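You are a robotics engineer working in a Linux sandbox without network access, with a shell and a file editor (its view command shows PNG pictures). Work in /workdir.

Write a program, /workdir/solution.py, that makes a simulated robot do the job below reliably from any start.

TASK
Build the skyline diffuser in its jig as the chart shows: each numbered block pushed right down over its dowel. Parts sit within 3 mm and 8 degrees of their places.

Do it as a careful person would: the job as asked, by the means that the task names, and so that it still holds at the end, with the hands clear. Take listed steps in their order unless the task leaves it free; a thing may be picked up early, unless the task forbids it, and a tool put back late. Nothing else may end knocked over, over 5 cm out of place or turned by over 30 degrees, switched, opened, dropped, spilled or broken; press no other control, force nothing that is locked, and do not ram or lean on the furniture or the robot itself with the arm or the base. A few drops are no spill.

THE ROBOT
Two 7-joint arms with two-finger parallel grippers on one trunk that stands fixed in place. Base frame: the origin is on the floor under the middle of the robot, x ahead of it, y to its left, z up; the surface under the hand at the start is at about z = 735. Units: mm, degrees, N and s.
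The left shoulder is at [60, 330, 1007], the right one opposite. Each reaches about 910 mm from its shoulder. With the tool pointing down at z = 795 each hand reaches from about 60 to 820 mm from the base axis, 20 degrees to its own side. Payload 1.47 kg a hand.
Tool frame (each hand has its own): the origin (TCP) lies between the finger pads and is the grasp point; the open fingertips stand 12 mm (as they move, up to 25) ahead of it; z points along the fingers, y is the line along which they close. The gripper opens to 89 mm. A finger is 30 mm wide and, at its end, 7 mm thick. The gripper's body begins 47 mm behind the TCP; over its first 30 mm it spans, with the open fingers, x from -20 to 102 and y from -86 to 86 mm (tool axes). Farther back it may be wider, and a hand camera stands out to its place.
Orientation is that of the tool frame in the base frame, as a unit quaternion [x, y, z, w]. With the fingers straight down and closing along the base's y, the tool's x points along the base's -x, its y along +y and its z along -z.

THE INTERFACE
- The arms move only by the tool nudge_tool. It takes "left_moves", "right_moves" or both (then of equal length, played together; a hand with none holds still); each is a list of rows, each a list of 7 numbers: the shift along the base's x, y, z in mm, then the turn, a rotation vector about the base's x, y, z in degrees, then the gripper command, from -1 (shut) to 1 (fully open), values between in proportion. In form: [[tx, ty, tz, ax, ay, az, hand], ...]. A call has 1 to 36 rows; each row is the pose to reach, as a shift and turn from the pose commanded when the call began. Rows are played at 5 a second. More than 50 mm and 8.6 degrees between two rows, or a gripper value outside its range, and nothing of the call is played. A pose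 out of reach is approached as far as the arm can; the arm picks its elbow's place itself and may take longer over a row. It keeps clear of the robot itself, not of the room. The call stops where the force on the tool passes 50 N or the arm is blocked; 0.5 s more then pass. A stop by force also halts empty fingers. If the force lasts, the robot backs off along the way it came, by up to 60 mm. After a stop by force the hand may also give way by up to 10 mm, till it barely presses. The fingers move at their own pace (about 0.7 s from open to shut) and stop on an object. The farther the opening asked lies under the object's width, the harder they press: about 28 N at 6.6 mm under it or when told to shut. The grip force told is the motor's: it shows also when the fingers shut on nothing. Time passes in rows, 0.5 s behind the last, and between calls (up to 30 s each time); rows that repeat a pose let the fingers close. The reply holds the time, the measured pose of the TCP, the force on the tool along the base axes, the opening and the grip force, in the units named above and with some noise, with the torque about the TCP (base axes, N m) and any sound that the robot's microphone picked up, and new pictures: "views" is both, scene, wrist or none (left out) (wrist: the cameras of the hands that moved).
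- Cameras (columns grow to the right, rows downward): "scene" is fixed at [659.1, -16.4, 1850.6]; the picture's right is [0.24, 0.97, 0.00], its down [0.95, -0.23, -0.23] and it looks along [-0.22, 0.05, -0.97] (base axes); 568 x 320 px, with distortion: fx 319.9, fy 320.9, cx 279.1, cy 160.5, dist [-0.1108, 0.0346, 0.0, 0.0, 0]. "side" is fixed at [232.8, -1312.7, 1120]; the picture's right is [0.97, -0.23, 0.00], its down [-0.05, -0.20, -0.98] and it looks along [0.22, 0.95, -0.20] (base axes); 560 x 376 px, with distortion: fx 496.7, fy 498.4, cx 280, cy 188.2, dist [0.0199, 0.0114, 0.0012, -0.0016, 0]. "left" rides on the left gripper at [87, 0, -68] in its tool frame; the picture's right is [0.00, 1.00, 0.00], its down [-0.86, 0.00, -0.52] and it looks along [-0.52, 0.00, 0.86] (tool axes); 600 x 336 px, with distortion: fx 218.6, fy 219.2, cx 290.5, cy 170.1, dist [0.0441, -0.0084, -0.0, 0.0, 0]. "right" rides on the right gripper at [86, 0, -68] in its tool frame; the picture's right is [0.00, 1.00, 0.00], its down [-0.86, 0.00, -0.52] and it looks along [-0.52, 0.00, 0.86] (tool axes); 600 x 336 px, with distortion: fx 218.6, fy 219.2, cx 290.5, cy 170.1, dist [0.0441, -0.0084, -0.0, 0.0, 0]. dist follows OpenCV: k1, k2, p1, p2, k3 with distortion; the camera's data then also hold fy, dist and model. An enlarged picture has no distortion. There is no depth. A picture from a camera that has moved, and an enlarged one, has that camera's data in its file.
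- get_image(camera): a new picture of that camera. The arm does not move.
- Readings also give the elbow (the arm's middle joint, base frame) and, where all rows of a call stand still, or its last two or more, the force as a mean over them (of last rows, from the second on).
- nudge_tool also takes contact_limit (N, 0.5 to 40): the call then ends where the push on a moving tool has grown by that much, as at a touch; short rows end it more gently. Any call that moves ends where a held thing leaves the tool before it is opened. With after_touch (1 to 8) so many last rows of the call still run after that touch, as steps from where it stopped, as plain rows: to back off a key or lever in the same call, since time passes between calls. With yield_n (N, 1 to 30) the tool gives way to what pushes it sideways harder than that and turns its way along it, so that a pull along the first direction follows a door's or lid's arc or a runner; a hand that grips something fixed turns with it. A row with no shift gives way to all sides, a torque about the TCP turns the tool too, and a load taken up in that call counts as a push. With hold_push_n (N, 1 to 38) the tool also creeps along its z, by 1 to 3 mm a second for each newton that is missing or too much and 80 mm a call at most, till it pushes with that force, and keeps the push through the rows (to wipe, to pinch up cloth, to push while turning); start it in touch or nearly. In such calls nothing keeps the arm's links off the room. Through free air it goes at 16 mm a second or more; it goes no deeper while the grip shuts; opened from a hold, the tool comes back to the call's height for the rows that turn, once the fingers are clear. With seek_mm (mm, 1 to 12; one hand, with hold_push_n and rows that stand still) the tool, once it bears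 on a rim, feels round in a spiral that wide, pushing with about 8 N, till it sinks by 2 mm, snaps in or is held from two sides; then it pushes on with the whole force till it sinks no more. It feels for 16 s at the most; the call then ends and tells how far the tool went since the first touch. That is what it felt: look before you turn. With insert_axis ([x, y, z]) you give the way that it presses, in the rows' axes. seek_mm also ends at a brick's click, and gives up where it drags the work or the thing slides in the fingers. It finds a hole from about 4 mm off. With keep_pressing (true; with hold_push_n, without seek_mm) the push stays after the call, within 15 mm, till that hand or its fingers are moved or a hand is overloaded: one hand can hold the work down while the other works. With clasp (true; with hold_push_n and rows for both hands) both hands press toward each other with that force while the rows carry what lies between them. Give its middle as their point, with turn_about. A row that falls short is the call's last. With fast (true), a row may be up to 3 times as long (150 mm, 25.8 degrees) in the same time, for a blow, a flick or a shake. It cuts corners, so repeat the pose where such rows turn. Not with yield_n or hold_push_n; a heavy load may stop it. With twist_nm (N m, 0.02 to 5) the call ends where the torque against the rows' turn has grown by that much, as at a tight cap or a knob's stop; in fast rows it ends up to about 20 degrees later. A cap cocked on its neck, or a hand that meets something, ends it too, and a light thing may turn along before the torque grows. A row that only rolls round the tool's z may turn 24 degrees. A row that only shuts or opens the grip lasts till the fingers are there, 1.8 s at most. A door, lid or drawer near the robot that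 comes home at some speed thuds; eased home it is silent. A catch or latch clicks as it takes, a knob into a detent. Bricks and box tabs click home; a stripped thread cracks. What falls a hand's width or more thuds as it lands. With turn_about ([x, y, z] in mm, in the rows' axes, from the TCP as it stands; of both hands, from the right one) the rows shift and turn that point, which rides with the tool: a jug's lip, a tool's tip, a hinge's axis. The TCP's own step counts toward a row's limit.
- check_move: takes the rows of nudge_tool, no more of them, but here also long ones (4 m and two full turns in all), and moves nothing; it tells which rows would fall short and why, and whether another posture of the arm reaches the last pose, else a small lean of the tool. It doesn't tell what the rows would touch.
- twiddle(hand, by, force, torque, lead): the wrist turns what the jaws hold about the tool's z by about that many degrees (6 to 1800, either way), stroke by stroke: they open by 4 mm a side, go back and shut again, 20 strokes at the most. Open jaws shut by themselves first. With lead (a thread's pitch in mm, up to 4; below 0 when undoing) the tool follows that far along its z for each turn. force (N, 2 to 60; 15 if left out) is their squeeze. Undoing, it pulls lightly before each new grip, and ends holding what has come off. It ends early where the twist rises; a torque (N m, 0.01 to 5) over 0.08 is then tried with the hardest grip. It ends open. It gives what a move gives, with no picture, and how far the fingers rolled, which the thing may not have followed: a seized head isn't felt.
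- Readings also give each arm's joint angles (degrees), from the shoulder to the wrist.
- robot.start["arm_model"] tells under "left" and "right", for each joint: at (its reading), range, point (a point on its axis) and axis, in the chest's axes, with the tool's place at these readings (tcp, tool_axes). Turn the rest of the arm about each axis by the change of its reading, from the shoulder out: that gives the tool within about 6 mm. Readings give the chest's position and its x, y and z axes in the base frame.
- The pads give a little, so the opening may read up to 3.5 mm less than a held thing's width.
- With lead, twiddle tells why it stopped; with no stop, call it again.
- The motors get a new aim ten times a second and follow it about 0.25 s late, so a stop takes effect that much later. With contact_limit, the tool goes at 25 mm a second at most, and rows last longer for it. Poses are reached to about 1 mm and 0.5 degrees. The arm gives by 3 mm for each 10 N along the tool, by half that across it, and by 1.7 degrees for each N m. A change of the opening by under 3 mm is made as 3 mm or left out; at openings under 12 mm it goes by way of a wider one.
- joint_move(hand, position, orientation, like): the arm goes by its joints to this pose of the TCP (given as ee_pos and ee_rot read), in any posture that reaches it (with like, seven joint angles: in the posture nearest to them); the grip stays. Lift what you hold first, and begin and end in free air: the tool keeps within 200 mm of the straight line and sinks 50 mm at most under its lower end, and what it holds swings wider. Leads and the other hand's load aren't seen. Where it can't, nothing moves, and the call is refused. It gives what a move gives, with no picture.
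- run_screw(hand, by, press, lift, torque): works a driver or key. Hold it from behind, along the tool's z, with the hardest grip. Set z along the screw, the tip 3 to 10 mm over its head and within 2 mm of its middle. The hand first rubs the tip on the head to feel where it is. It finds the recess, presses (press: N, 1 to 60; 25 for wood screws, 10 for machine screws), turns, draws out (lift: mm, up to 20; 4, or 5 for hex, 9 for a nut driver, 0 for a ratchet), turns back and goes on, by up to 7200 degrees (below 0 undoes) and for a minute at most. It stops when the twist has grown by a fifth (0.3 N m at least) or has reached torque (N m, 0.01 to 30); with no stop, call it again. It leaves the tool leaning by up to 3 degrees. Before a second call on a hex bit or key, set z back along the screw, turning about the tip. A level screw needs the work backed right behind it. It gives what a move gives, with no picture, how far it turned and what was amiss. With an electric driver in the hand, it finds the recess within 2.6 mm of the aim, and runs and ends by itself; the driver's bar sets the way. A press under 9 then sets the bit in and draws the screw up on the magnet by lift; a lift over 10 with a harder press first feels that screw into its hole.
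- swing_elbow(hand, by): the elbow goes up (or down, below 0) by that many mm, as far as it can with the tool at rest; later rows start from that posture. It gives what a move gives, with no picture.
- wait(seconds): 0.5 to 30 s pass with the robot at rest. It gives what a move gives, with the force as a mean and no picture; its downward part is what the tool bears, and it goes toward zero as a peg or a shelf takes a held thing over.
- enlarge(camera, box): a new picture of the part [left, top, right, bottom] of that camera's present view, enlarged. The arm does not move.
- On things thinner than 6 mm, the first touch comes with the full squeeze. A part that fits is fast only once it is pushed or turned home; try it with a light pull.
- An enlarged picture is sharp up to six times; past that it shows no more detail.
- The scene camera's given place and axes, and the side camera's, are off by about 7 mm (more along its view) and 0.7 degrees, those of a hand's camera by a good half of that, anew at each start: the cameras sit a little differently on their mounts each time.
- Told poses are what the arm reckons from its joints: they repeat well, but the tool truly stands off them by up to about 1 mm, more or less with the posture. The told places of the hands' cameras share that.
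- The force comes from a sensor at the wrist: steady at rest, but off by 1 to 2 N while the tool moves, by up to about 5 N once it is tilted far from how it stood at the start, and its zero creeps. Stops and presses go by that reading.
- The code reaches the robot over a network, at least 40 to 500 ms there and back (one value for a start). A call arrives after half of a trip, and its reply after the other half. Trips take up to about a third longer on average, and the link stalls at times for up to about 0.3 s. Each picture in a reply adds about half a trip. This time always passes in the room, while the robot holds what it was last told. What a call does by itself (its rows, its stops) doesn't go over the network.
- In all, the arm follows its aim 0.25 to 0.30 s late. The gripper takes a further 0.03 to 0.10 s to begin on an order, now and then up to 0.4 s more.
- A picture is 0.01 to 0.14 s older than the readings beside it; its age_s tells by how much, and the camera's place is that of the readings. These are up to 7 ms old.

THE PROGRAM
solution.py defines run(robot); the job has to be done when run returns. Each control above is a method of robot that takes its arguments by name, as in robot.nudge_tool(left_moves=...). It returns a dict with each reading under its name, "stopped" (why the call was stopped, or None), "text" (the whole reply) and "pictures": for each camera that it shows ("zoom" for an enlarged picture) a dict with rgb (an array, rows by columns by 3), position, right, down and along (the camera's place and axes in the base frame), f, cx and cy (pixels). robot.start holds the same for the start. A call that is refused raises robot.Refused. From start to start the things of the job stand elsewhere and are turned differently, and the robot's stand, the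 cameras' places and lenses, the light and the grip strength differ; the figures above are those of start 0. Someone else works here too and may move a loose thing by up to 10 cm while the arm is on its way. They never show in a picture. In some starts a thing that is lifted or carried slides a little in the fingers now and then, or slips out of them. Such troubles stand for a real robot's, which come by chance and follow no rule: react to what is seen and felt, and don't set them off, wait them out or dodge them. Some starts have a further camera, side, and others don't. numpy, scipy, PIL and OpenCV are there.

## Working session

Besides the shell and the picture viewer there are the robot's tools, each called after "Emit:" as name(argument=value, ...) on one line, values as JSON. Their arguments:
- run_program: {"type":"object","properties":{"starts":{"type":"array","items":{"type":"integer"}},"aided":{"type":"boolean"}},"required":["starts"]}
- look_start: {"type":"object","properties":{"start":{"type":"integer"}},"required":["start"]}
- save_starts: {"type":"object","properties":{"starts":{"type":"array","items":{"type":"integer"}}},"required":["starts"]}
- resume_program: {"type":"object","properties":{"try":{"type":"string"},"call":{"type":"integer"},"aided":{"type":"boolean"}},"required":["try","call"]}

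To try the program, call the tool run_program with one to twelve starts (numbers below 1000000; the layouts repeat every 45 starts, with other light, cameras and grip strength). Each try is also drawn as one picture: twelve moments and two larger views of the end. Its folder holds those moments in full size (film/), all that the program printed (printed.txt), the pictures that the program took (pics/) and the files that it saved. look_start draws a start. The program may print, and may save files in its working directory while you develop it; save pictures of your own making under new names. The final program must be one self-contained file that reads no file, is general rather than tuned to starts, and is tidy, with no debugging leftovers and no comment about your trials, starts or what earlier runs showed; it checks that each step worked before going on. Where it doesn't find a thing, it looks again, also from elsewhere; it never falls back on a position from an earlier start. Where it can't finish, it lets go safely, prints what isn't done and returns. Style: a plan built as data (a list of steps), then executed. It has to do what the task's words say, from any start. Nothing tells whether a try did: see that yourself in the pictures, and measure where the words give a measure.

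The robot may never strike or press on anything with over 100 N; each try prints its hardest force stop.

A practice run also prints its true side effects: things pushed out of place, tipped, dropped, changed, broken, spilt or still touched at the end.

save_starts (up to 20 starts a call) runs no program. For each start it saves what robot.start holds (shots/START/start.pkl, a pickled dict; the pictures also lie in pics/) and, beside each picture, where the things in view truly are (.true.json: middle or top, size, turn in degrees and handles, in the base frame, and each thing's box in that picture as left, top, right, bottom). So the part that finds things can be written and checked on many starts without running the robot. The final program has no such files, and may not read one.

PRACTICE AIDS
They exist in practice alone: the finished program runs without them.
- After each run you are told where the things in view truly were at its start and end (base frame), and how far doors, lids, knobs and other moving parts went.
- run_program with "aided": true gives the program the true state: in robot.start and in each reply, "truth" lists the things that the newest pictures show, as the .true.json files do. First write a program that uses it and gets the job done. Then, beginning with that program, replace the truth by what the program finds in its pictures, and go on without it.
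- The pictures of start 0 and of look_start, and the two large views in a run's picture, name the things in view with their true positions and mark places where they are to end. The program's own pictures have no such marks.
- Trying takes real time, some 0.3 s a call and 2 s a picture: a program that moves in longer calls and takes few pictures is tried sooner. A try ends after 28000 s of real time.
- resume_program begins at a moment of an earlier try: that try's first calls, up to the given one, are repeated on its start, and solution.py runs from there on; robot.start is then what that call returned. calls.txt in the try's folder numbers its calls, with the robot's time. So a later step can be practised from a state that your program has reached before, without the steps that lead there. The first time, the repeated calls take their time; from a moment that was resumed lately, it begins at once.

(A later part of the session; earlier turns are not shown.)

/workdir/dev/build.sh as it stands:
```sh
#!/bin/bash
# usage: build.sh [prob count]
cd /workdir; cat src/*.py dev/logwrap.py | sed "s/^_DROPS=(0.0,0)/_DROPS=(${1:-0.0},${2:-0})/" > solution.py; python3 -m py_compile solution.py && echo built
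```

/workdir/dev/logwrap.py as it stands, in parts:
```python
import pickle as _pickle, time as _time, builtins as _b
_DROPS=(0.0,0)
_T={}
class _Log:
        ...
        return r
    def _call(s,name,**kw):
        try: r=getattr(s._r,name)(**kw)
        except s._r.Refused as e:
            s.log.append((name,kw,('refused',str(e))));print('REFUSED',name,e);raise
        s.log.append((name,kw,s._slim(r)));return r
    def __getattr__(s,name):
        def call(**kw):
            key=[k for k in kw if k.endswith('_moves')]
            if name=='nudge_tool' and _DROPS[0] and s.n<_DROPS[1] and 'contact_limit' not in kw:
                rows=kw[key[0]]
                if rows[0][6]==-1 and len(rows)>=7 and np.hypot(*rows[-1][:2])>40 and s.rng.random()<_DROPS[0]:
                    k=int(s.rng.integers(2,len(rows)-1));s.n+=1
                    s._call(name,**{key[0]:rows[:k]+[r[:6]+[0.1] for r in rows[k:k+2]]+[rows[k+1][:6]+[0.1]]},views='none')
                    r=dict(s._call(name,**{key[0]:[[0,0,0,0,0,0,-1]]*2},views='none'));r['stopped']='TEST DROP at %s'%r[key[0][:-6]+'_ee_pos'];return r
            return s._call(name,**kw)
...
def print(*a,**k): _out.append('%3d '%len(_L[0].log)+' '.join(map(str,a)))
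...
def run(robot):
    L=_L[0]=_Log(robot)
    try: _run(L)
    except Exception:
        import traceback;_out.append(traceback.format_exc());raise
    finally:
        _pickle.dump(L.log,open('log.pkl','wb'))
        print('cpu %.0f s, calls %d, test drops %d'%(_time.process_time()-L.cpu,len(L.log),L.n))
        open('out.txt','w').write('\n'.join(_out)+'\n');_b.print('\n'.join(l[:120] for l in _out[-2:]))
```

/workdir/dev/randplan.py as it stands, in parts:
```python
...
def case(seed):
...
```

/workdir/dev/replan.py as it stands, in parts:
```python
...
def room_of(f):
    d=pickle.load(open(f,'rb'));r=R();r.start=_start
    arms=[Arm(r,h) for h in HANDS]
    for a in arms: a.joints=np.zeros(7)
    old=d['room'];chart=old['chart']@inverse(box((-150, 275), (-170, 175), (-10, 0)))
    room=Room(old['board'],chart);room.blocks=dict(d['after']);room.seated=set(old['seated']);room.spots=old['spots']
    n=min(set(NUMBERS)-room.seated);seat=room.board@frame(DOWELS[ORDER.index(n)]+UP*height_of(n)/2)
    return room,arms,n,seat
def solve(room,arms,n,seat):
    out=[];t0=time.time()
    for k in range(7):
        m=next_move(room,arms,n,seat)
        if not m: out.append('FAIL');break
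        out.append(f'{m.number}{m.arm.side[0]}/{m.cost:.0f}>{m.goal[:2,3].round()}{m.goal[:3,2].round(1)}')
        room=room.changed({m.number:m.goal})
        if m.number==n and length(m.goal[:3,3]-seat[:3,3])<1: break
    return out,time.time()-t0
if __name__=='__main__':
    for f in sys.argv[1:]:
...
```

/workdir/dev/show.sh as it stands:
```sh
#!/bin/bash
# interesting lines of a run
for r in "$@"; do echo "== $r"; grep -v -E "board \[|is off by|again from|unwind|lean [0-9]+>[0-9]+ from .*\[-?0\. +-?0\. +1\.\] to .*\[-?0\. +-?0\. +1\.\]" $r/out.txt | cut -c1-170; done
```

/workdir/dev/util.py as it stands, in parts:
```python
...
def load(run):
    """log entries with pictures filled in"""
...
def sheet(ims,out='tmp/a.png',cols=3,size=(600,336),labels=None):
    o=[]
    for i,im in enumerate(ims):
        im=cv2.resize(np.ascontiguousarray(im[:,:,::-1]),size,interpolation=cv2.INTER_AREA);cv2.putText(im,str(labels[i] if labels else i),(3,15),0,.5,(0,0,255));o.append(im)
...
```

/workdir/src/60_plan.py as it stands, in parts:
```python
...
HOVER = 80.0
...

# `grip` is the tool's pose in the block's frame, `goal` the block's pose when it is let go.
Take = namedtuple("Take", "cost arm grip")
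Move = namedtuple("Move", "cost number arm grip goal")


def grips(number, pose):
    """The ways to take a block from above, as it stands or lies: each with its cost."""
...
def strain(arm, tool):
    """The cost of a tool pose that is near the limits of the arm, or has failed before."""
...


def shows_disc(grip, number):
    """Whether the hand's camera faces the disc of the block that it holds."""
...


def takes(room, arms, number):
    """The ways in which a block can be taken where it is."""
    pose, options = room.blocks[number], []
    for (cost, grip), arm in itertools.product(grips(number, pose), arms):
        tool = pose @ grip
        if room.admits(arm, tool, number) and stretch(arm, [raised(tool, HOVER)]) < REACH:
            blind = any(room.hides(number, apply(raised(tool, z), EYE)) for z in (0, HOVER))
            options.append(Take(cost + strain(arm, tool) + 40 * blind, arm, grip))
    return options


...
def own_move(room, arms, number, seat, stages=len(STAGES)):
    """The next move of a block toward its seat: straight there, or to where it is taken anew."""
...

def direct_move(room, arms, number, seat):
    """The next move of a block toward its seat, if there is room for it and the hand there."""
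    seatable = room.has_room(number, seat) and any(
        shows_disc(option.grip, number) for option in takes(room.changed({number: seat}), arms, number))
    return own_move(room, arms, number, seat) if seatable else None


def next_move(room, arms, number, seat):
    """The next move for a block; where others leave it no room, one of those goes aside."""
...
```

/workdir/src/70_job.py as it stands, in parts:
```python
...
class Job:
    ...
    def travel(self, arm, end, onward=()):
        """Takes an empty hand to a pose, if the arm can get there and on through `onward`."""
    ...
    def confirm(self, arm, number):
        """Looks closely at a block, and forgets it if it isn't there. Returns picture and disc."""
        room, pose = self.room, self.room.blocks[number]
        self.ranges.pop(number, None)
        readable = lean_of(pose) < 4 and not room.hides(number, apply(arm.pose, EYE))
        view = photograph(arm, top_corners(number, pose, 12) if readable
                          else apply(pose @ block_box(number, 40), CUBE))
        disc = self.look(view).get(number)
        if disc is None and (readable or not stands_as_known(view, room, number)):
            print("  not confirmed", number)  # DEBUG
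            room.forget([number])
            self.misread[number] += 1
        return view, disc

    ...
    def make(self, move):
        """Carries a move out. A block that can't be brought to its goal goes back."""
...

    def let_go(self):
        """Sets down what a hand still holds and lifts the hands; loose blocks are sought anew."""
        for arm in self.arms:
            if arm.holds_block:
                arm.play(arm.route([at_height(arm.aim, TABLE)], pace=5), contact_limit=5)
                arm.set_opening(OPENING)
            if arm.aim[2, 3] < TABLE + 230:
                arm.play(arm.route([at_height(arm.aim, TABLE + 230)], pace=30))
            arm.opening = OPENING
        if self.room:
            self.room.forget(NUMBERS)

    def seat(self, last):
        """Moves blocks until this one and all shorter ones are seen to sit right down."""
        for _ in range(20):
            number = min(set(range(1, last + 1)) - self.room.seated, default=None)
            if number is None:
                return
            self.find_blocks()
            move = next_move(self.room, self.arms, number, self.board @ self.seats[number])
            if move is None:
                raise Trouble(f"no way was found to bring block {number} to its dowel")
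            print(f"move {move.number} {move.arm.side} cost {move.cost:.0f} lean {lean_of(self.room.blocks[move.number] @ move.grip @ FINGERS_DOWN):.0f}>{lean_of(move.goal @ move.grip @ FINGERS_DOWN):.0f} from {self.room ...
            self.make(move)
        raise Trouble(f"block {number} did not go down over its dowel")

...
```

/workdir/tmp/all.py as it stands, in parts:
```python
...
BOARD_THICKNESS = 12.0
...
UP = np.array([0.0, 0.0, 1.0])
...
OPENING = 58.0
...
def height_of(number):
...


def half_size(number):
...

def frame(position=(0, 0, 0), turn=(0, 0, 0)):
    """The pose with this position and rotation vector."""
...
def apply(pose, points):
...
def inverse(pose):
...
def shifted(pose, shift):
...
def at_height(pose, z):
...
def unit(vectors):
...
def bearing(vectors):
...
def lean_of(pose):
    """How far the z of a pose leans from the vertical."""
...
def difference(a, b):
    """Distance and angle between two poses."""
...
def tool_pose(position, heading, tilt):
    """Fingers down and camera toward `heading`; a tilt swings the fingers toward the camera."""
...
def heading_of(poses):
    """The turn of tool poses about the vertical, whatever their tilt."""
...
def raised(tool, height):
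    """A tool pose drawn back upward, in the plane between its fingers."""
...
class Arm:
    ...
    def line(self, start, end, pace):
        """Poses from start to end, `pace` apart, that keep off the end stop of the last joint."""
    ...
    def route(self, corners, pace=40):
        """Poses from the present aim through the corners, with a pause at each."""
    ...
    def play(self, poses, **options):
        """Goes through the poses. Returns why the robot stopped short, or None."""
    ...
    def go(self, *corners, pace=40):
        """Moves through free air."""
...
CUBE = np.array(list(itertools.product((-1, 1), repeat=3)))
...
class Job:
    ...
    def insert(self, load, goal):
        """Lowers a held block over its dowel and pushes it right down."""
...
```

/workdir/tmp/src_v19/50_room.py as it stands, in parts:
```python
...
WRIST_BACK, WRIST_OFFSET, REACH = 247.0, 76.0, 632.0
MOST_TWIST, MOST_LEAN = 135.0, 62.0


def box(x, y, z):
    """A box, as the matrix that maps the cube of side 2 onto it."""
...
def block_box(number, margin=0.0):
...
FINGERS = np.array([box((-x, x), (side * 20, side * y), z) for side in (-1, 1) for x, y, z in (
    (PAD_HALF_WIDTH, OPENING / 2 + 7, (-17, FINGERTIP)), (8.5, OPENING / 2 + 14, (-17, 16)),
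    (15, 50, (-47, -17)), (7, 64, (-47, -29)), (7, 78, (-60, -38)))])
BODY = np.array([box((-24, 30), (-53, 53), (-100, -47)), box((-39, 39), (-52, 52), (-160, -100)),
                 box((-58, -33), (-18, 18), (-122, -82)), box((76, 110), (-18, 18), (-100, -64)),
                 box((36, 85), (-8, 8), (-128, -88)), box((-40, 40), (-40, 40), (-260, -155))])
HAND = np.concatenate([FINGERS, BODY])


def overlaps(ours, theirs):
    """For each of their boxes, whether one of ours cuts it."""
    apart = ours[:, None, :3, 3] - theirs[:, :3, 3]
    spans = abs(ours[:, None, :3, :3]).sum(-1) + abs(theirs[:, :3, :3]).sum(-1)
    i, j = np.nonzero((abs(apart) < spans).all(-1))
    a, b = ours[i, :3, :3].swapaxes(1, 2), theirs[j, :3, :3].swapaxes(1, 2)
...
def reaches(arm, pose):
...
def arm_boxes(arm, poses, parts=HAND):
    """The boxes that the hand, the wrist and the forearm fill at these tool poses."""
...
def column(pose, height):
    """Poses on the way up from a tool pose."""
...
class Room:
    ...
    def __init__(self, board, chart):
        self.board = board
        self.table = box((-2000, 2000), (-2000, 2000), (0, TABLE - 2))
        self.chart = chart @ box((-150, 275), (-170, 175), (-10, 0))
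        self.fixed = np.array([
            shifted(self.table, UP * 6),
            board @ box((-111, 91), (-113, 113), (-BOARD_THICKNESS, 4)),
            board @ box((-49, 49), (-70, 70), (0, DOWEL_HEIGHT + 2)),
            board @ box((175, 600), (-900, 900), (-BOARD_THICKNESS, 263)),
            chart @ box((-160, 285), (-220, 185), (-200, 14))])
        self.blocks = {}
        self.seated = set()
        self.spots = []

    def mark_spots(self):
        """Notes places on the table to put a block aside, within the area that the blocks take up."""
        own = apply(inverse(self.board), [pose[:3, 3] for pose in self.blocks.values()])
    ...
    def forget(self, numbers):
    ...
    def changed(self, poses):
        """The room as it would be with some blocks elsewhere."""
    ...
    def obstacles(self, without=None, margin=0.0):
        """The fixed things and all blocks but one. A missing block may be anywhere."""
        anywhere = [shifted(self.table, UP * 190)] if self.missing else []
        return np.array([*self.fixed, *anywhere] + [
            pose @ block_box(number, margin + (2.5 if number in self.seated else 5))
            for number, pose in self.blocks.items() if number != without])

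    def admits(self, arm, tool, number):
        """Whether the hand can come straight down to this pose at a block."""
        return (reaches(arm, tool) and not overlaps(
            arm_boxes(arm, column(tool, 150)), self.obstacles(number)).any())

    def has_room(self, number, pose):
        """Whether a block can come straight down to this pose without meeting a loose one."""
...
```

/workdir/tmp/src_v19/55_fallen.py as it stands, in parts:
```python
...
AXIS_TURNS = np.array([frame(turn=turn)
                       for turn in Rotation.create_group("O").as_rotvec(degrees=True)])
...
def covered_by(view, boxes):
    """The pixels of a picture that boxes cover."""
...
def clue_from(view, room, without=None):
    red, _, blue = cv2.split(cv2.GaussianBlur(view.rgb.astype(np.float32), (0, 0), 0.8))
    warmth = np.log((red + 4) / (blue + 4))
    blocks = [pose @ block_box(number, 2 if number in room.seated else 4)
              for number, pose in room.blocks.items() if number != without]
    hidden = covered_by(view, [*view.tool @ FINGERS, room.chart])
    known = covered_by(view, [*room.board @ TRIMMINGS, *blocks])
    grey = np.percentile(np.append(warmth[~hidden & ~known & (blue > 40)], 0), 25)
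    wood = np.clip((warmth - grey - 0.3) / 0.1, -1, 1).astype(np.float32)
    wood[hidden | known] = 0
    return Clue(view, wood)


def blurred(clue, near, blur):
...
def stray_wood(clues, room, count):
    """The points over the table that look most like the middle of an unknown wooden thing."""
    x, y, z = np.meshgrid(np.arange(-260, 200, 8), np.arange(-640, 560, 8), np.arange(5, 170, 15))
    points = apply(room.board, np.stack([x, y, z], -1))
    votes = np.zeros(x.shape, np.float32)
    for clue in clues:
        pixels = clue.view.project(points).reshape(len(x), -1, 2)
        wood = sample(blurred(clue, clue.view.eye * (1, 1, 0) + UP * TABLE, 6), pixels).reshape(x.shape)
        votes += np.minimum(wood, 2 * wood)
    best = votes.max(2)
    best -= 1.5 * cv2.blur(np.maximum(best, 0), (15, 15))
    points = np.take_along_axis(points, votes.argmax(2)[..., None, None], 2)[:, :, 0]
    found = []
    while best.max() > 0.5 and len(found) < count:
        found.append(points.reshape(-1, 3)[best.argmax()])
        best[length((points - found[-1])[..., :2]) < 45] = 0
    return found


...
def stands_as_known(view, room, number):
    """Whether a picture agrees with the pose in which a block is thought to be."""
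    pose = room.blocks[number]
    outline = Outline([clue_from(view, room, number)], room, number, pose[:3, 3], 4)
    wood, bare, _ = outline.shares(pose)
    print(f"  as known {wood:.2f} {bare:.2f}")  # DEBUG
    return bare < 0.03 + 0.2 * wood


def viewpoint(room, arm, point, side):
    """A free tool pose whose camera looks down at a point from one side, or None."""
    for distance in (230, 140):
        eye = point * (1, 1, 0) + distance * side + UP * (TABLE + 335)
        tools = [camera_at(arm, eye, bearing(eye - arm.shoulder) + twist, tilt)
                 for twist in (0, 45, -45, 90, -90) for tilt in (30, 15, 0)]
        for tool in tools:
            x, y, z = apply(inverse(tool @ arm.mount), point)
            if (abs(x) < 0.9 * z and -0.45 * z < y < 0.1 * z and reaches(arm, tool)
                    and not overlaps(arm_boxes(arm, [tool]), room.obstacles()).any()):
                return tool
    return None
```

View /workdir/tmp/a.png

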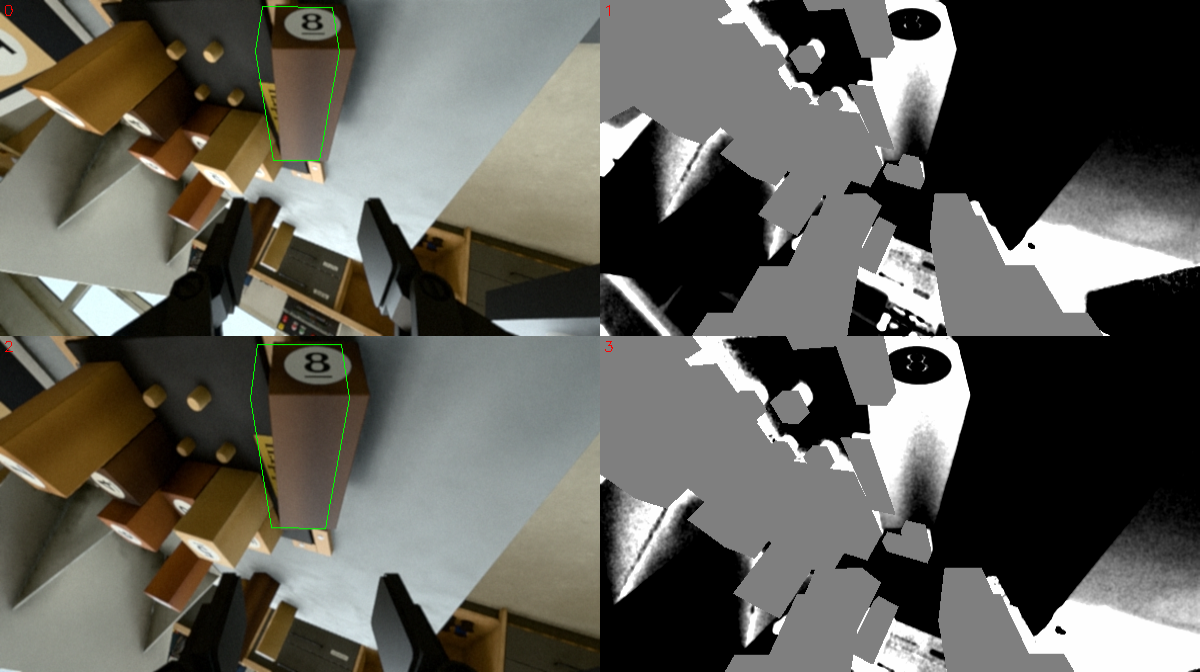

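```bash
cd /workdir && python3 - <<'E'
def sub(f,a,b):
    s=open(f).read();assert s.count(a)==1,(f,a,s.count(a));open(f,'w').write(s.replace(a,b))
R='src/50_room.py';P='src/60_plan.py';F='src/55_fallen.py';J='src/70_job.py'
sub(R,'''HAND = np.concatenate([FINGERS, BODY])
''','''HAND = np.concatenate([FINGERS, BODY])
SHUT_HAND = np.array([box((-16, 16), (-15, 15), (-17, 25)), box((-15, 15), (-40, 40), (-47, -17)),
                      box((-7, 7), (-70, 70), (-60, -30)), *BODY])
# Behind the jig, in the board's frame: the room under the signs that lean out over the table,
# and the feet of their props.
SIGNS = np.array([box((215, 600), (-900, 900), (-12, 263)), box((155, 600), (-900, -505), (-12, 263))])
PROPS = np.array([box((187, 215), (y - 9, y + 9), (-12, 75)) for y in (113, 366)])
''')
sub(R,'''            board @ box((175, 600), (-900, 900), (-BOARD_THICKNESS, 263)),
            chart @ box((-160, 285), (-220, 185), (-200, 14))])
''','''            chart @ box((-160, 285), (-220, 185), (-200, 14)), *board @ SIGNS, *board @ PROPS])
''')
sub(R,'''    def admits(self, arm, tool, number):
        """Whether the hand can come straight down to this pose at a block."""
        return (reaches(arm, tool) and not overlaps(
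            arm_boxes(arm, column(tool, 150)), self.obstacles(number)).any())
''','''    def admits(self, arm, tool, number, parts=HAND):
        """Whether the hand can come straight down to this pose at a block."""
        return (reaches(arm, tool) and not overlaps(
            arm_boxes(arm, column(tool, 150), parts), self.obstacles(number)).any())

    def under_sign(self, number):
        return overlaps((self.blocks[number] @ block_box(number))[None], self.board @ SIGNS).any()
''')
sub(P,'''# `grip` is the tool's pose in the block's frame, `goal` the block's pose when it is let go.
Take = namedtuple("Take", "cost arm grip")
Move = namedtuple("Move", "cost number arm grip goal")
''','''# `grip` is the tool's pose in the block's frame, `goal` the block's pose when it is let go.
Take = namedtuple("Take", "cost arm grip")
Move = namedtuple("Move", "cost number arm grip goal dragged", defaults=[False])
''')
sub(P,'''    pose, options = room.blocks[number], []
    for (cost, grip), arm in itertools.product(grips(number, pose), arms):
''','''    pose, options = room.blocks[number], []
    if room.under_sign(number):
        return options
    for (cost, grip), arm in itertools.product(grips(number, pose), arms):
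''')
sub(P,'''def direct_move(room, arms, number, seat):
    """The next move of a block toward its seat, if there is room for it and the hand there."""
    seatable = room.has_room(number, seat) and any(
        shows_disc(option.grip, number) for option in takes(room.changed({number: seat}), arms, number))
    return own_move(room, arms, number, seat) if seatable else None
''','''def presses(room, arms, number):
    """The ways in which shut fingertips can be set on top of a block that lies low."""
    pose, options = room.blocks[number], []
    for rest in AXIS_TURNS:
        half_length, _, half_height = abs(half_size(number) @ rest[:3, :3])
        if lean_of(pose @ rest) > 30 or abs(rest[2, 1]) > 0.5 or half_height > 25:
            continue
        point = apply(pose @ rest, (half_length - 10, 0, half_height))
        for arm, twist, tilt in itertools.product(arms, range(-120, 121, 30), (0, 20, 45, 60)):
            tool = (tool_pose(point, bearing(point - arm.shoulder) + twist, tilt)
                    @ frame((15 * (tilt > 0), 0, -25)))
            if room.admits(arm, tool, number, SHUT_HAND):
                options.append(Take(tilt / 4 + strain(arm, tool), arm, inverse(pose) @ tool))
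    return options


def drag_move(room, arms, number, helps):
    """A move that draws a block over the table to a free place, such that `helps` then holds."""
    start, options = room.blocks[number], presses(room, arms, number)
    obstacles = room.obstacles(number)
    core = block_box(number, -6)
    in_way = np.delete(obstacles, range(6, 8), 0)
    in_way = in_way[~overlaps((start @ block_box(number, -3))[None], in_way)]
    height = abs(start[2, :3]) @ half_size(number)
    moves = []
    for spot in room.spots if options else ():
        goal = shifted(start, spot + UP * height - start[:3, 3])
        distance = difference(start, goal)[0]
        track = np.linspace(start, goal, int(distance / 15) + 2)
        if (distance > 260 or overlaps(track @ core, in_way).any()
                or overlaps((goal @ block_box(number, 12))[None], obstacles[1:]).any()):
            continue
        for cost, arm, grip in options:
            trails = unit(apply(goal, grip[:3, 3] + 25 * grip[:3, 2]) - goal[:3, 3]) @ unit(spot - start[:3, 3])
            moves.append(Move(cost + distance / 5 - 10 * trails, number, arm, grip, goal, True))
    tried = []
    for move in sorted(moves, key=lambda move: move.cost):
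        if len(tried) == 8 or any(difference(move.goal, goal)[0] < 50 for goal in tried):
            continue
        track = np.linspace(start, move.goal, 12) @ move.grip
        if (room.admits(move.arm, track[-1], number, SHUT_HAND)
                and not overlaps(arm_boxes(move.arm, track, SHUT_HAND), obstacles).any()):
            if helps(room.changed({number: move.goal})):
                return move
            tried.append(move.goal)
    return None


def direct_move(room, arms, number, seat):
    """The next move of a block toward its seat, if there is room for it and the hand there."""
    seatable = room.has_room(number, seat) and any(
        shows_disc(option.grip, number) for option in takes(room.changed({number: seat}), arms, number))
    return seatable and (own_move(room, arms, number, seat) or drag_move(
        room, arms, number, lambda after: own_move(after, arms, number, seat)))
''')
sub(F,'''    wood[hidden | known] = 0
''','''    wood[hidden | known] = 0
    wood[covered_by(view, room.board @ PROPS) & (wood < 0)] = 0
    wood[covered_by(view, room.board @ SIGNS[:1]) & (wood < 0)] *= 0.3
''')
sub(F,'np.arange(-260, 200, 8)','np.arange(-260, 280, 8)')
sub(F,'return bare < 0.03 + 0.2 * wood','return bare < 0.05 + 0.5 * wood')
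sub(F,'''            if (abs(x) < 0.9 * z and -0.45 * z < y < 0.1 * z and reaches(arm, tool)
''','''            if (abs(x) < 0.9 * z and -0.45 * z < y < 0.1 * z and reaches(arm, tool)
                    and apply(inverse(room.board), eye)[0] < 200
''')
sub(J,'''        if disc is None and (readable or not stands_as_known(view, room, number)):
''','''        trusted = self.misread[number] > 2
        if disc is None and not trusted and (readable or not stands_as_known(view, room, number)):
''')
sub(J,'''    def let_go(self):
''','''    def drag(self, move):
        """Draws a block out of a tight place under shut fingertips. It is then sought anew."""
        arm = move.arm
        start, end = self.room.blocks[move.number] @ move.grip, move.goal @ move.grip
        arm.failures.append(start)
        arm.opening = 0
        if self.travel(arm, raised(start, HOVER), [start, end]):
            arm.play(arm.route([start, shifted(start, -UP * 10)], pace=4), contact_limit=4)
            count = int(difference(start, end)[0] / 25) + 1
            on_top = abs(arm.pose[2, 3] - start[2, 3]) < 8
            print("  touch", (arm.pose - start)[:3, 3].round(1))  # DEBUG
            for pose in np.linspace(start, end, count + 1)[1:] if on_top else ():
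                stopped = arm.play(arm.line(arm.aim, at_height(pose, arm.aim[2, 3]), 5),
                                   hold_push_n=5, insert_axis=[0, 0, -1])
                arm.aim = arm.pose
                if stopped or arm.pose[2, 3] < end[2, 3] - 12:
                    break
            print("  dragged to", (arm.pose - end)[:3, 3].round(1))  # DEBUG
            arm.go(raised(arm.aim, 150), pace=20)
            self.room.forget([move.number])
        arm.opening = OPENING

    def let_go(self):
''')
sub(J,'''            if move is None:
''','''            if not move:
''')
sub(J,'''            self.make(move)
''','''            (self.drag if move.dragged else self.make)(move)
''')
sub(J,'print(f"move {move.number}','print(f"{\'DRAG\' if move.dragged else \'move\'} {move.number}')
sub('dev/replan.py',"f'{m.number}{m.arm.side[0]}/","f'{\"DRAG\" if m.dragged else \"\"}{m.number}{m.arm.side[0]}/")
sub('dev/logwrap.py','''    def _call(s,name,**kw):
''','''    def _call(s,name,**kw):
        if len(s.log)>1300: raise SystemExit('call cap')
''')
sub('dev/logwrap.py','except Exception:','except BaseException:')
sub('dev/logwrap.py',"_out.append(traceback.format_exc());raise","_out.append(traceback.format_exc())")
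E
last(){ ls runs/$1/fallen*.pkl | sort -V | tail -1; }
OMP_NUM_THREADS=1 timeout 550 python3 dev/replan.py $(last 019_start29) $(last 019_start30) $(last 020_start41) $(last 020_start43) $(last 020_start38) runs/020_start38/fallen3*.pkl
```

```text
019_start29/fallen441.pkl 10 2s 10l/12>[510. 340.][-0.7  0.7  0. ] 10l/15>[510. 340.][0. 0. 1.] 10l/1>[567. -40.][0. 0. 1.]
019_start30/fallen500.pkl 10 4s DRAG10l/29>[641. 203.][1.  0.1 0. ] 10l/13>[479. 306.][-0.7 -0.7  0. ] 10l/19>[479. 306.][0. 0. 1.] 10l/1>[517. -39.][0. 0. 1.]
020_start41/fallen480.pkl 10 6s 12l/2>[504. 219.][0. 0. 1.] DRAG10l/29>[703. 178.][ 0.4 -0.9 -0. ] 10l/28>[663. 219.][0. 1. 0.] 10l/15>[663. 219.][0. 0. 1.] 10l/3>[615. -40.][0. 0. 1.]
020_start43/fallen866.pkl 11 4s DRAG11l/18>[649. 251.][ 0.9 -0.5  0. ] 11l/16>[465. 136.][-0.7 -0.7  0. ] 11l/13>[465. 136.][0. 0. 1.] 11r/8>[ 568. -132.][0. 0. 1.]
020_start38/fallen803.pkl 11 0s 11l/37>[617. -31.][0. 0. 1.]
020_start38/fallen315.pkl 8 5s FAIL
020_start38/fallen372.pkl 8 5s FAIL
```

```bash
cd /workdir && cat > dev/plot.py <<'E'
"""top view of saved rooms"""
import sys;sys.path.insert(0,'dev')
from replan import *
def plot(room,n,extra=()):
    im=np.full((420,700,3),235,np.uint8)
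    def px(P): o=apply(inverse(room.board),P);return np.int32(np.column_stack([330-o[:,1]*.75,230-o[:,0]*.75]))
    for b in room.fixed[1:]: cv2.polylines(im,[cv2.convexHull(px(apply(b,CUBE)))],True,(150,150,150))
    for k,p in sorted(room.blocks.items(),key=lambda kp:kp[0]==n):
        h=cv2.convexHull(px(apply(p@block_box(k),CUBE)));cv2.fillConvexPoly(im,h,(255,120,120) if k==n else (200,170,120));cv2.polylines(im,[h],True,(0,0,0))
        cv2.putText(im,str(k),tuple(px(apply(p,[UP*height_of(k)*.3]))[0]+(-6,4)),0,.4,(0,0,0))
    for s in room.spots: cv2.circle(im,tuple(px(s[None])[0]),1,(0,120,0))
    p=room.blocks[n];cv2.putText(im,f'bx {room.board[0,3]:.0f} z {p[2,3]:.0f} up {p[2,:3].round(2)}',(5,410),0,.5,(0,0,0))
    return im
if __name__=='__main__':
    ims=[]
    for f in sys.argv[1:]:
        if f.isdigit():
            from randplan import case
            s,room,arms,n,seat,pitch=case(int(f))
        else: room,arms,n,seat=room_of(f)
        ims.append(plot(room,n))
    sheet(ims,cols=min(3,len(ims)),size=(630,378),labels=sys.argv[1:])
E
OMP_NUM_THREADS=1 python3 dev/plot.py runs/020_start38/fallen315.pkl 0 33; dev/show.sh runs/020_start38 | sed -n '/Block 8/,/^4[0-9][0-9] move/p' | cut -c1-150
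```

```text
256 Block 8: TEST DROP at [575.1, -34.4, 931.3]
292 FALLEN [8]
315   fit 8 [606.1   3.4 799.2] [0.39 0.35 0.85] up [-0.35  0.39  0.85] shares 0.31 0.00 -0.03
315   truth 8 [606.0, 4.0, 803.0] yaw -74.0 tilt 34 ERR [ 0.1 -0.6 -3.8] lean 32
315 Could not seat block 8: no way was found to bring block 8 to its dowel
349 FALLEN [8]
372   fit 8 [606.2   3.3 798.8] [0.41 0.35 0.84] up [-0.41 -0.35  0.84] shares 0.31 0.00 -0.03
372   truth 8 [606.0, 4.0, 803.0] yaw -74.0 tilt 34 ERR [ 0.2 -0.7 -4.2] lean 32
372 Could not seat block 8: no way was found to bring block 8 to its dowel
406 FALLEN [8]
428   fit 8 [606.3   3.2 799.1] [0.39 0.36 0.85] up [-0.37  0.38  0.85] shares 0.31 0.00 -0.01
428   truth 8 [606.0, 4.0, 803.0] yaw -74.0 tilt 34 ERR [ 0.3 -0.8 -3.9] lean 32
428 move 8 left cost 15 lean 22>30 from [606.   3. 799.] [0.4 0.4 0.8] to [454. -67. 785.] [0. 0. 1.]
437 Block 8: TEST DROP at [466.3, -54.4, 921.1]
473 FALLEN [8]
495   fit 8 [ 450.7 -103.5  753.9] [-0.79 -0.61  0.01] up [-1.   -0.03  0.01] shares 0.83 0.02 -0.10
495   truth 8 [452.0, -104.0, 755.0] yaw 11.0 tilt 90 ERR [-1.3  0.5  0. ] lean 90
495 move 8 left cost 12 lean 30>60 from [ 451. -103.  755.] [-0.8 -0.6  0. ] to [ 454. -106.  785.] [0. 0. 1.]
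```

View /workdir/tmp/a.png

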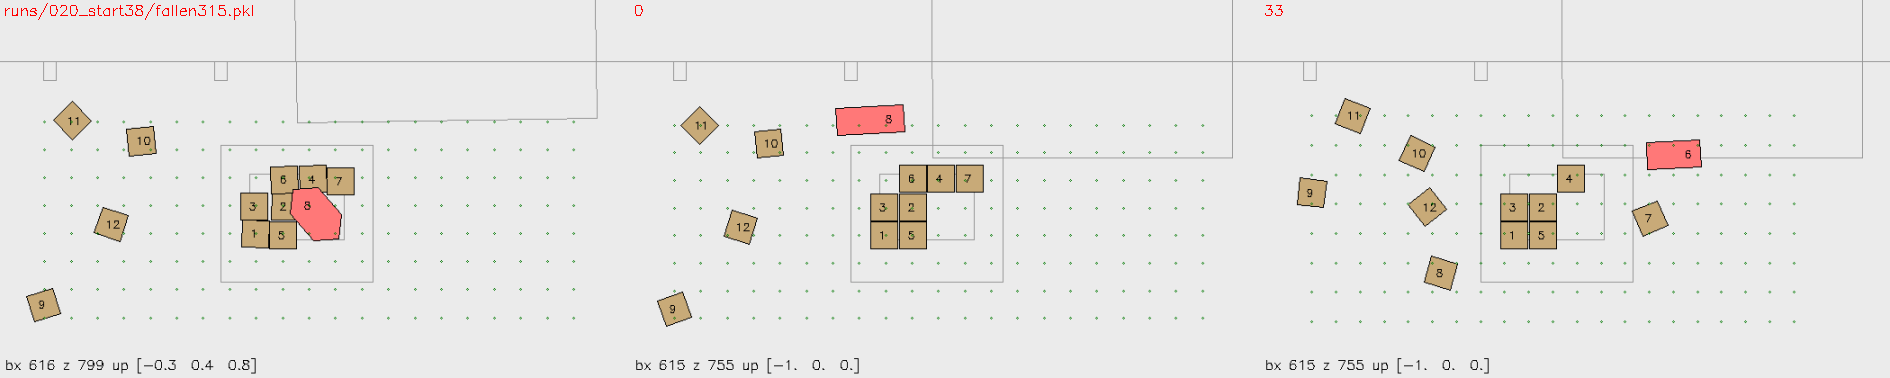

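```bash
cd /workdir && cat > tmp/f3.py <<'E'
import sys;sys.path.insert(0,'dev')
from replan import *
room,arms,n,seat=room_of('runs/020_start38/fallen315.pkl')
pose=room.blocks[n];names=['table','jig','dowels','chart','s1','s2','p1','p2']+[k for k in room.blocks if k!=n]
print(len(takes(room,arms,n)))
for c,g in grips(n,pose):
    t=pose@g
    for a in arms:
        if reaches(a,t):
            hit=overlaps(arm_boxes(a,column(t,150)),room.obstacles(n))
            if hit.sum()<=1: print(a.side,round(c),apply(g,(0,0,0)).round(),t[:3,2].round(2),round(heading_of(t)),[names[i] for i in np.nonzero(hit)[0]],np.nonzero(overlaps(room.obstacles(n)[hit],arm_boxes(a,[t])))[0])
E
OMP_NUM_THREADS=1 python3 tmp/f3.py | head -50; OMP_NUM_THREADS=1 python3 dev/randplan.py 0,33
```

```text
0
left 28 [ 3. -0. 62.] [-0.4 -0.6 -0.7] -87 [6] [0 1]
left 31 [ 6. -0. 64.] [-0.3 -0.8 -0.6] -83 [6] [0 1]
left 33 [12. -0. 64.] [-0.3 -0.8 -0.6] -83 [6] [0 1 2]
right 38 [-8.  0. 63.] [-0.3  0.4 -0.8] -99 [6] [0 1]
right 39 [-15.   0.  63.] [-0.3  0.4 -0.8] -99 [6] [0]
left 30 [ 3.  0. 62.] [-0.4 -0.6 -0.7] 93 [6] [5 6]
left 34 [ 6.  0. 64.] [-0.3 -0.8 -0.6] 97 [6] [5 6]
left 35 [12.  0. 64.] [-0.3 -0.8 -0.6] 97 [6] [5 6 7]
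right 35 [-8.  0. 63.] [-0.3  0.4 -0.8] 81 [6] [5 6]
right 36 [-15.   0.  63.] [-0.3  0.4 -0.8] 81 [6] [5]
left 15 [ 0. 12. 55.] [ 0.1 -0.3 -0.9] 6 [7] [5]
right 15 [ 0. 12. 55.] [ 0.1 -0.3 -0.9] 6 [7] [5]
left 31 [ 0.  6. 64.] [ 0.1 -0.3 -0.9] 6 [6] [0 1]
right 31 [ 0.  6. 64.] [ 0.1 -0.3 -0.9] 6 [6] [0 1]
left 33 [ 0. 12. 64.] [ 0.1 -0.3 -0.9] 6 [6] [0]
right 33 [ 0. 12. 64.] [ 0.1 -0.3 -0.9] 6 [6] [0]
left 18 [ 0. 15. 54.] [ 0.4 -0.3 -0.9] 8 [6] [0]
right 18 [ 0. 15. 54.] [ 0.4 -0.3 -0.9] 8 [6] [0]
left 35 [ 0.  8. 63.] [ 0.4 -0.3 -0.9] 8 [6] [0 1]
right 35 [ 0.  8. 63.] [ 0.4 -0.3 -0.9] 8 [6] [0 1]
left 36 [ 0. 15. 63.] [ 0.4 -0.3 -0.9] 8 [6] [0]
right 36 [ 0. 15. 63.] [ 0.4 -0.3 -0.9] 8 [6] [0]
left 42 [ 0. 15. 52.] [ 0.6 -0.2 -0.8] 11 [6] [0]
right 42 [ 0. 15. 52.] [ 0.6 -0.2 -0.8] 11 [6] [0]
left 59 [ 0. 10. 61.] [ 0.6 -0.2 -0.8] 11 [6] [0]
right 59 [ 0. 10. 61.] [ 0.6 -0.2 -0.8] 11 [6] [0]
left 60 [ 0. 15. 61.] [ 0.6 -0.2 -0.8] 11 [6] [0]
right 60 [ 0. 15. 61.] [ 0.6 -0.2 -0.8] 11 [6] [0]
0 s 38 bx 615.0 n 8 pitch 90 own [129.  84.] dir -87.0 3s 8l/32 8r/18 8l/1
33 s 39 bx 615.0 n 6 pitch 90 own [  77. -173.] dir -88.0 3s DRAG6r/9 6r/15 6l/4
```

```bash
cd /workdir && python3 - <<'E'
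def sub(f,a,b):
    s=open(f).read();assert s.count(a)==1,(f,a,s.count(a));open(f,'w').write(s.replace(a,b))
R='src/50_room.py';P='src/60_plan.py';F='src/55_fallen.py';J='src/70_job.py'
sub(R,'''        self.spots = []

''','''        self.spots = []
        self.clearance = CLEARANCES[0]

''')
sub(R,'''MOST_TWIST, MOST_LEAN = 135.0, 62.0
''','''MOST_TWIST, MOST_LEAN = 135.0, 62.0
CLEARANCES = (5.0, 2.0, 0.0)    # from loose blocks: the usual one, and those for tight places
''')
sub(R,'margin + (2.5 if number in self.seated else 5))','margin + self.clearance - 2.5 * (number in self.seated))')
sub(J,'''            move = next_move(self.room, self.arms, number, self.board @ self.seats[number])
            if not move:
                raise''','''            for clearance in CLEARANCES:
                self.room.clearance = clearance
                move = next_move(self.room, self.arms, number, self.board @ self.seats[number])
                if move:
                    break
                print("  NO MOVE at clearance", clearance)  # DEBUG
            else:
                raise''')
sub('dev/replan.py','''        m=next_move(room,arms,n,seat)
''','''        for room.clearance in CLEARANCES:
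            m=next_move(room,arms,n,seat)
            if m: break
            out.append('tight')
''')
sub('dev/logwrap.py',"if name=='nudge_tool' and _DROPS[0] and","if name=='nudge_tool' and _N[0]>=_DROPS[2] and _DROPS[0] and")
sub('dev/logwrap.py',"_DROPS=(0.0,0)\n","_DROPS=(0.0,0,0)\n_N=[0];_dl=Job.deliver\ndef _deliver(self,load,*a):\n    _N[0]=load.number\n    try: return _dl(self,load,*a)\n    finally: _N[0]=-1\nJob.deliver=_deliver\n")
sub('dev/build.sh','''"s/^_DROPS=(0.0,0)/_DROPS=(${1:-0.0},${2:-0})/"''','''"s/^_DROPS=(0.0,0,0)/_DROPS=(${1:-0.0},${2:-0},${3:-0})/"''')
E
OMP_NUM_THREADS=1 timeout 550 python3 dev/replan.py runs/020_start38/fallen3*.pkl; dev/build.sh 0.5 5 7; grep -n "^_DROPS" solution.py
```

```text
020_start38/fallen315.pkl 8 7s tight 8l/8>[454. -67.][0. 0. 1.] 8l/1>[575. -32.][0. 0. 1.]
020_start38/fallen372.pkl 8 7s tight 8l/8>[454. -67.][0. 0. 1.] 8l/1>[575. -32.][0. 0. 1.]
built
1683:_DROPS=(0.5,5,7)
```

```bash
cd /workdir && ls && ls src dev && wc -l src/*.py solution.py && cat dev/build.sh && cat dev/logwrap.py
```

```text
__pycache__
dev
pics
runs
shots
solution.py
src
start0
tmp
dev:
base.py
build.sh
calls.py
e1.py
e2.py
e3.py
e4.py
fk.py
joints.py
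judge.py
logwrap.py
offline.py
plot.py
randplan.py
replan.py
show.sh
util.py

src:
10_core.py
20_view.py
30_board.py
40_disc.py
45_chart.py
47_held.py
50_room.py
55_fallen.py
60_plan.py
70_job.py
   249 src/10_core.py
    67 src/20_view.py
    78 src/30_board.py
   140 src/40_disc.py
    40 src/45_chart.py
    20 src/47_held.py
   174 src/50_room.py
   225 src/55_fallen.py
   197 src/60_plan.py
   489 src/70_job.py
  1741 solution.py
  3420 total
#!/bin/bash
# usage: build.sh [prob count]
cd /workdir; cat src/*.py dev/logwrap.py | sed "s/^_DROPS=(0.0,0,0)/_DROPS=(${1:-0.0},${2:-0},${3:-0})/" > solution.py; python3 -m py_compile solution.py && echo built


import pickle as _pickle, time as _time, builtins as _b
_DROPS=(0.0,0,0)
_N=[0];_dl=Job.deliver
def _deliver(self,load,*a):
    _N[0]=load.number
    try: return _dl(self,load,*a)
    finally: _N[0]=-1
Job.deliver=_deliver
_T={}
class _Log:
    def __init__(s,robot):
        s._r=robot;s.start=robot.start;s.Refused=robot.Refused;s.log=[('start',{},s._slim(robot.start,True))];s.cpu=_time.process_time()
        s.rng=np.random.default_rng(int(robot.start['pictures']['scene']['rgb'].sum())+_DROPS[1]);s.n=0
    def _slim(s,r,keep=False):
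        r=dict(r)
        for t in r.get('truth',[]):
            if 'diffuser block' in t['name']: _T[round((t['size'][2]-20)/10)]=t
        if not keep: r['pictures']={k:dict(p,rgb=None) for k,p in r.get('pictures',{}).items()}
        return r
    def _call(s,name,**kw):
        if len(s.log)>1300: raise SystemExit('call cap')
        try: r=getattr(s._r,name)(**kw)
        except s._r.Refused as e:
            s.log.append((name,kw,('refused',str(e))));print('REFUSED',name,e);raise
        s.log.append((name,kw,s._slim(r)));return r
    def __getattr__(s,name):
        def call(**kw):
            key=[k for k in kw if k.endswith('_moves')]
            if name=='nudge_tool' and _N[0]>=_DROPS[2] and _DROPS[0] and s.n<_DROPS[1] and 'contact_limit' not in kw:
                rows=kw[key[0]]
                if rows[0][6]==-1 and len(rows)>=7 and np.hypot(*rows[-1][:2])>40 and s.rng.random()<_DROPS[0]:
                    k=int(s.rng.integers(2,len(rows)-1));s.n+=1
                    s._call(name,**{key[0]:rows[:k]+[r[:6]+[0.1] for r in rows[k:k+2]]+[rows[k+1][:6]+[0.1]]},views='none')
                    r=dict(s._call(name,**{key[0]:[[0,0,0,0,0,0,-1]]*2},views='none'));r['stopped']='TEST DROP at %s'%r[key[0][:-6]+'_ee_pos'];return r
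            return s._call(name,**kw)
        return call
_out=[];_L=[None]
def print(*a,**k): _out.append('%3d '%len(_L[0].log)+' '.join(map(str,a)))
def _pack(v):
    v=copy.copy(v);v.rgb=cv2.imencode('.png',v.rgb)[1];return v.__dict__
_ff=Job.find_fallen
def _find_fallen(self,views):
    room=dict(copy.deepcopy(self.room.__dict__));n=len(views);miss=self.room.missing
    print('FALLEN',miss)
    try: _ff(self,views)
    finally:
        for k in miss:
            if k in _T: print('  truth',k,_T[k]['centre'],'yaw',_T[k]['yaw'],'tilt',_T[k].get('tilt',0),'ERR',(self.room.blocks[k][:3,3]-_T[k]['centre']).round(1) if k in self.room.blocks else None,'lean %.0f'%lean_of(self.room.blocks[k]) if k in self.room.blocks else '')
        _pickle.dump(dict(room=room,views=[_pack(v) for v in views],n=n,truth=dict(_T),after=dict(self.room.blocks)),open('fallen%03d.pkl'%len(_L[0].log),'wb'))
Job.find_fallen=_find_fallen
_run=run
def run(robot):
    L=_L[0]=_Log(robot)
    try: _run(L)
    except BaseException:
        import traceback;_out.append(traceback.format_exc())
    finally:
        _pickle.dump(L.log,open('log.pkl','wb'))
        print('cpu %.0f s, calls %d, test drops %d'%(_time.process_time()-L.cpu,len(L.log),L.n))
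        open('out.txt','w').write('\n'.join(_out)+'\n');_b.print('\n'.join(l[:120] for l in _out[-2:]))
```

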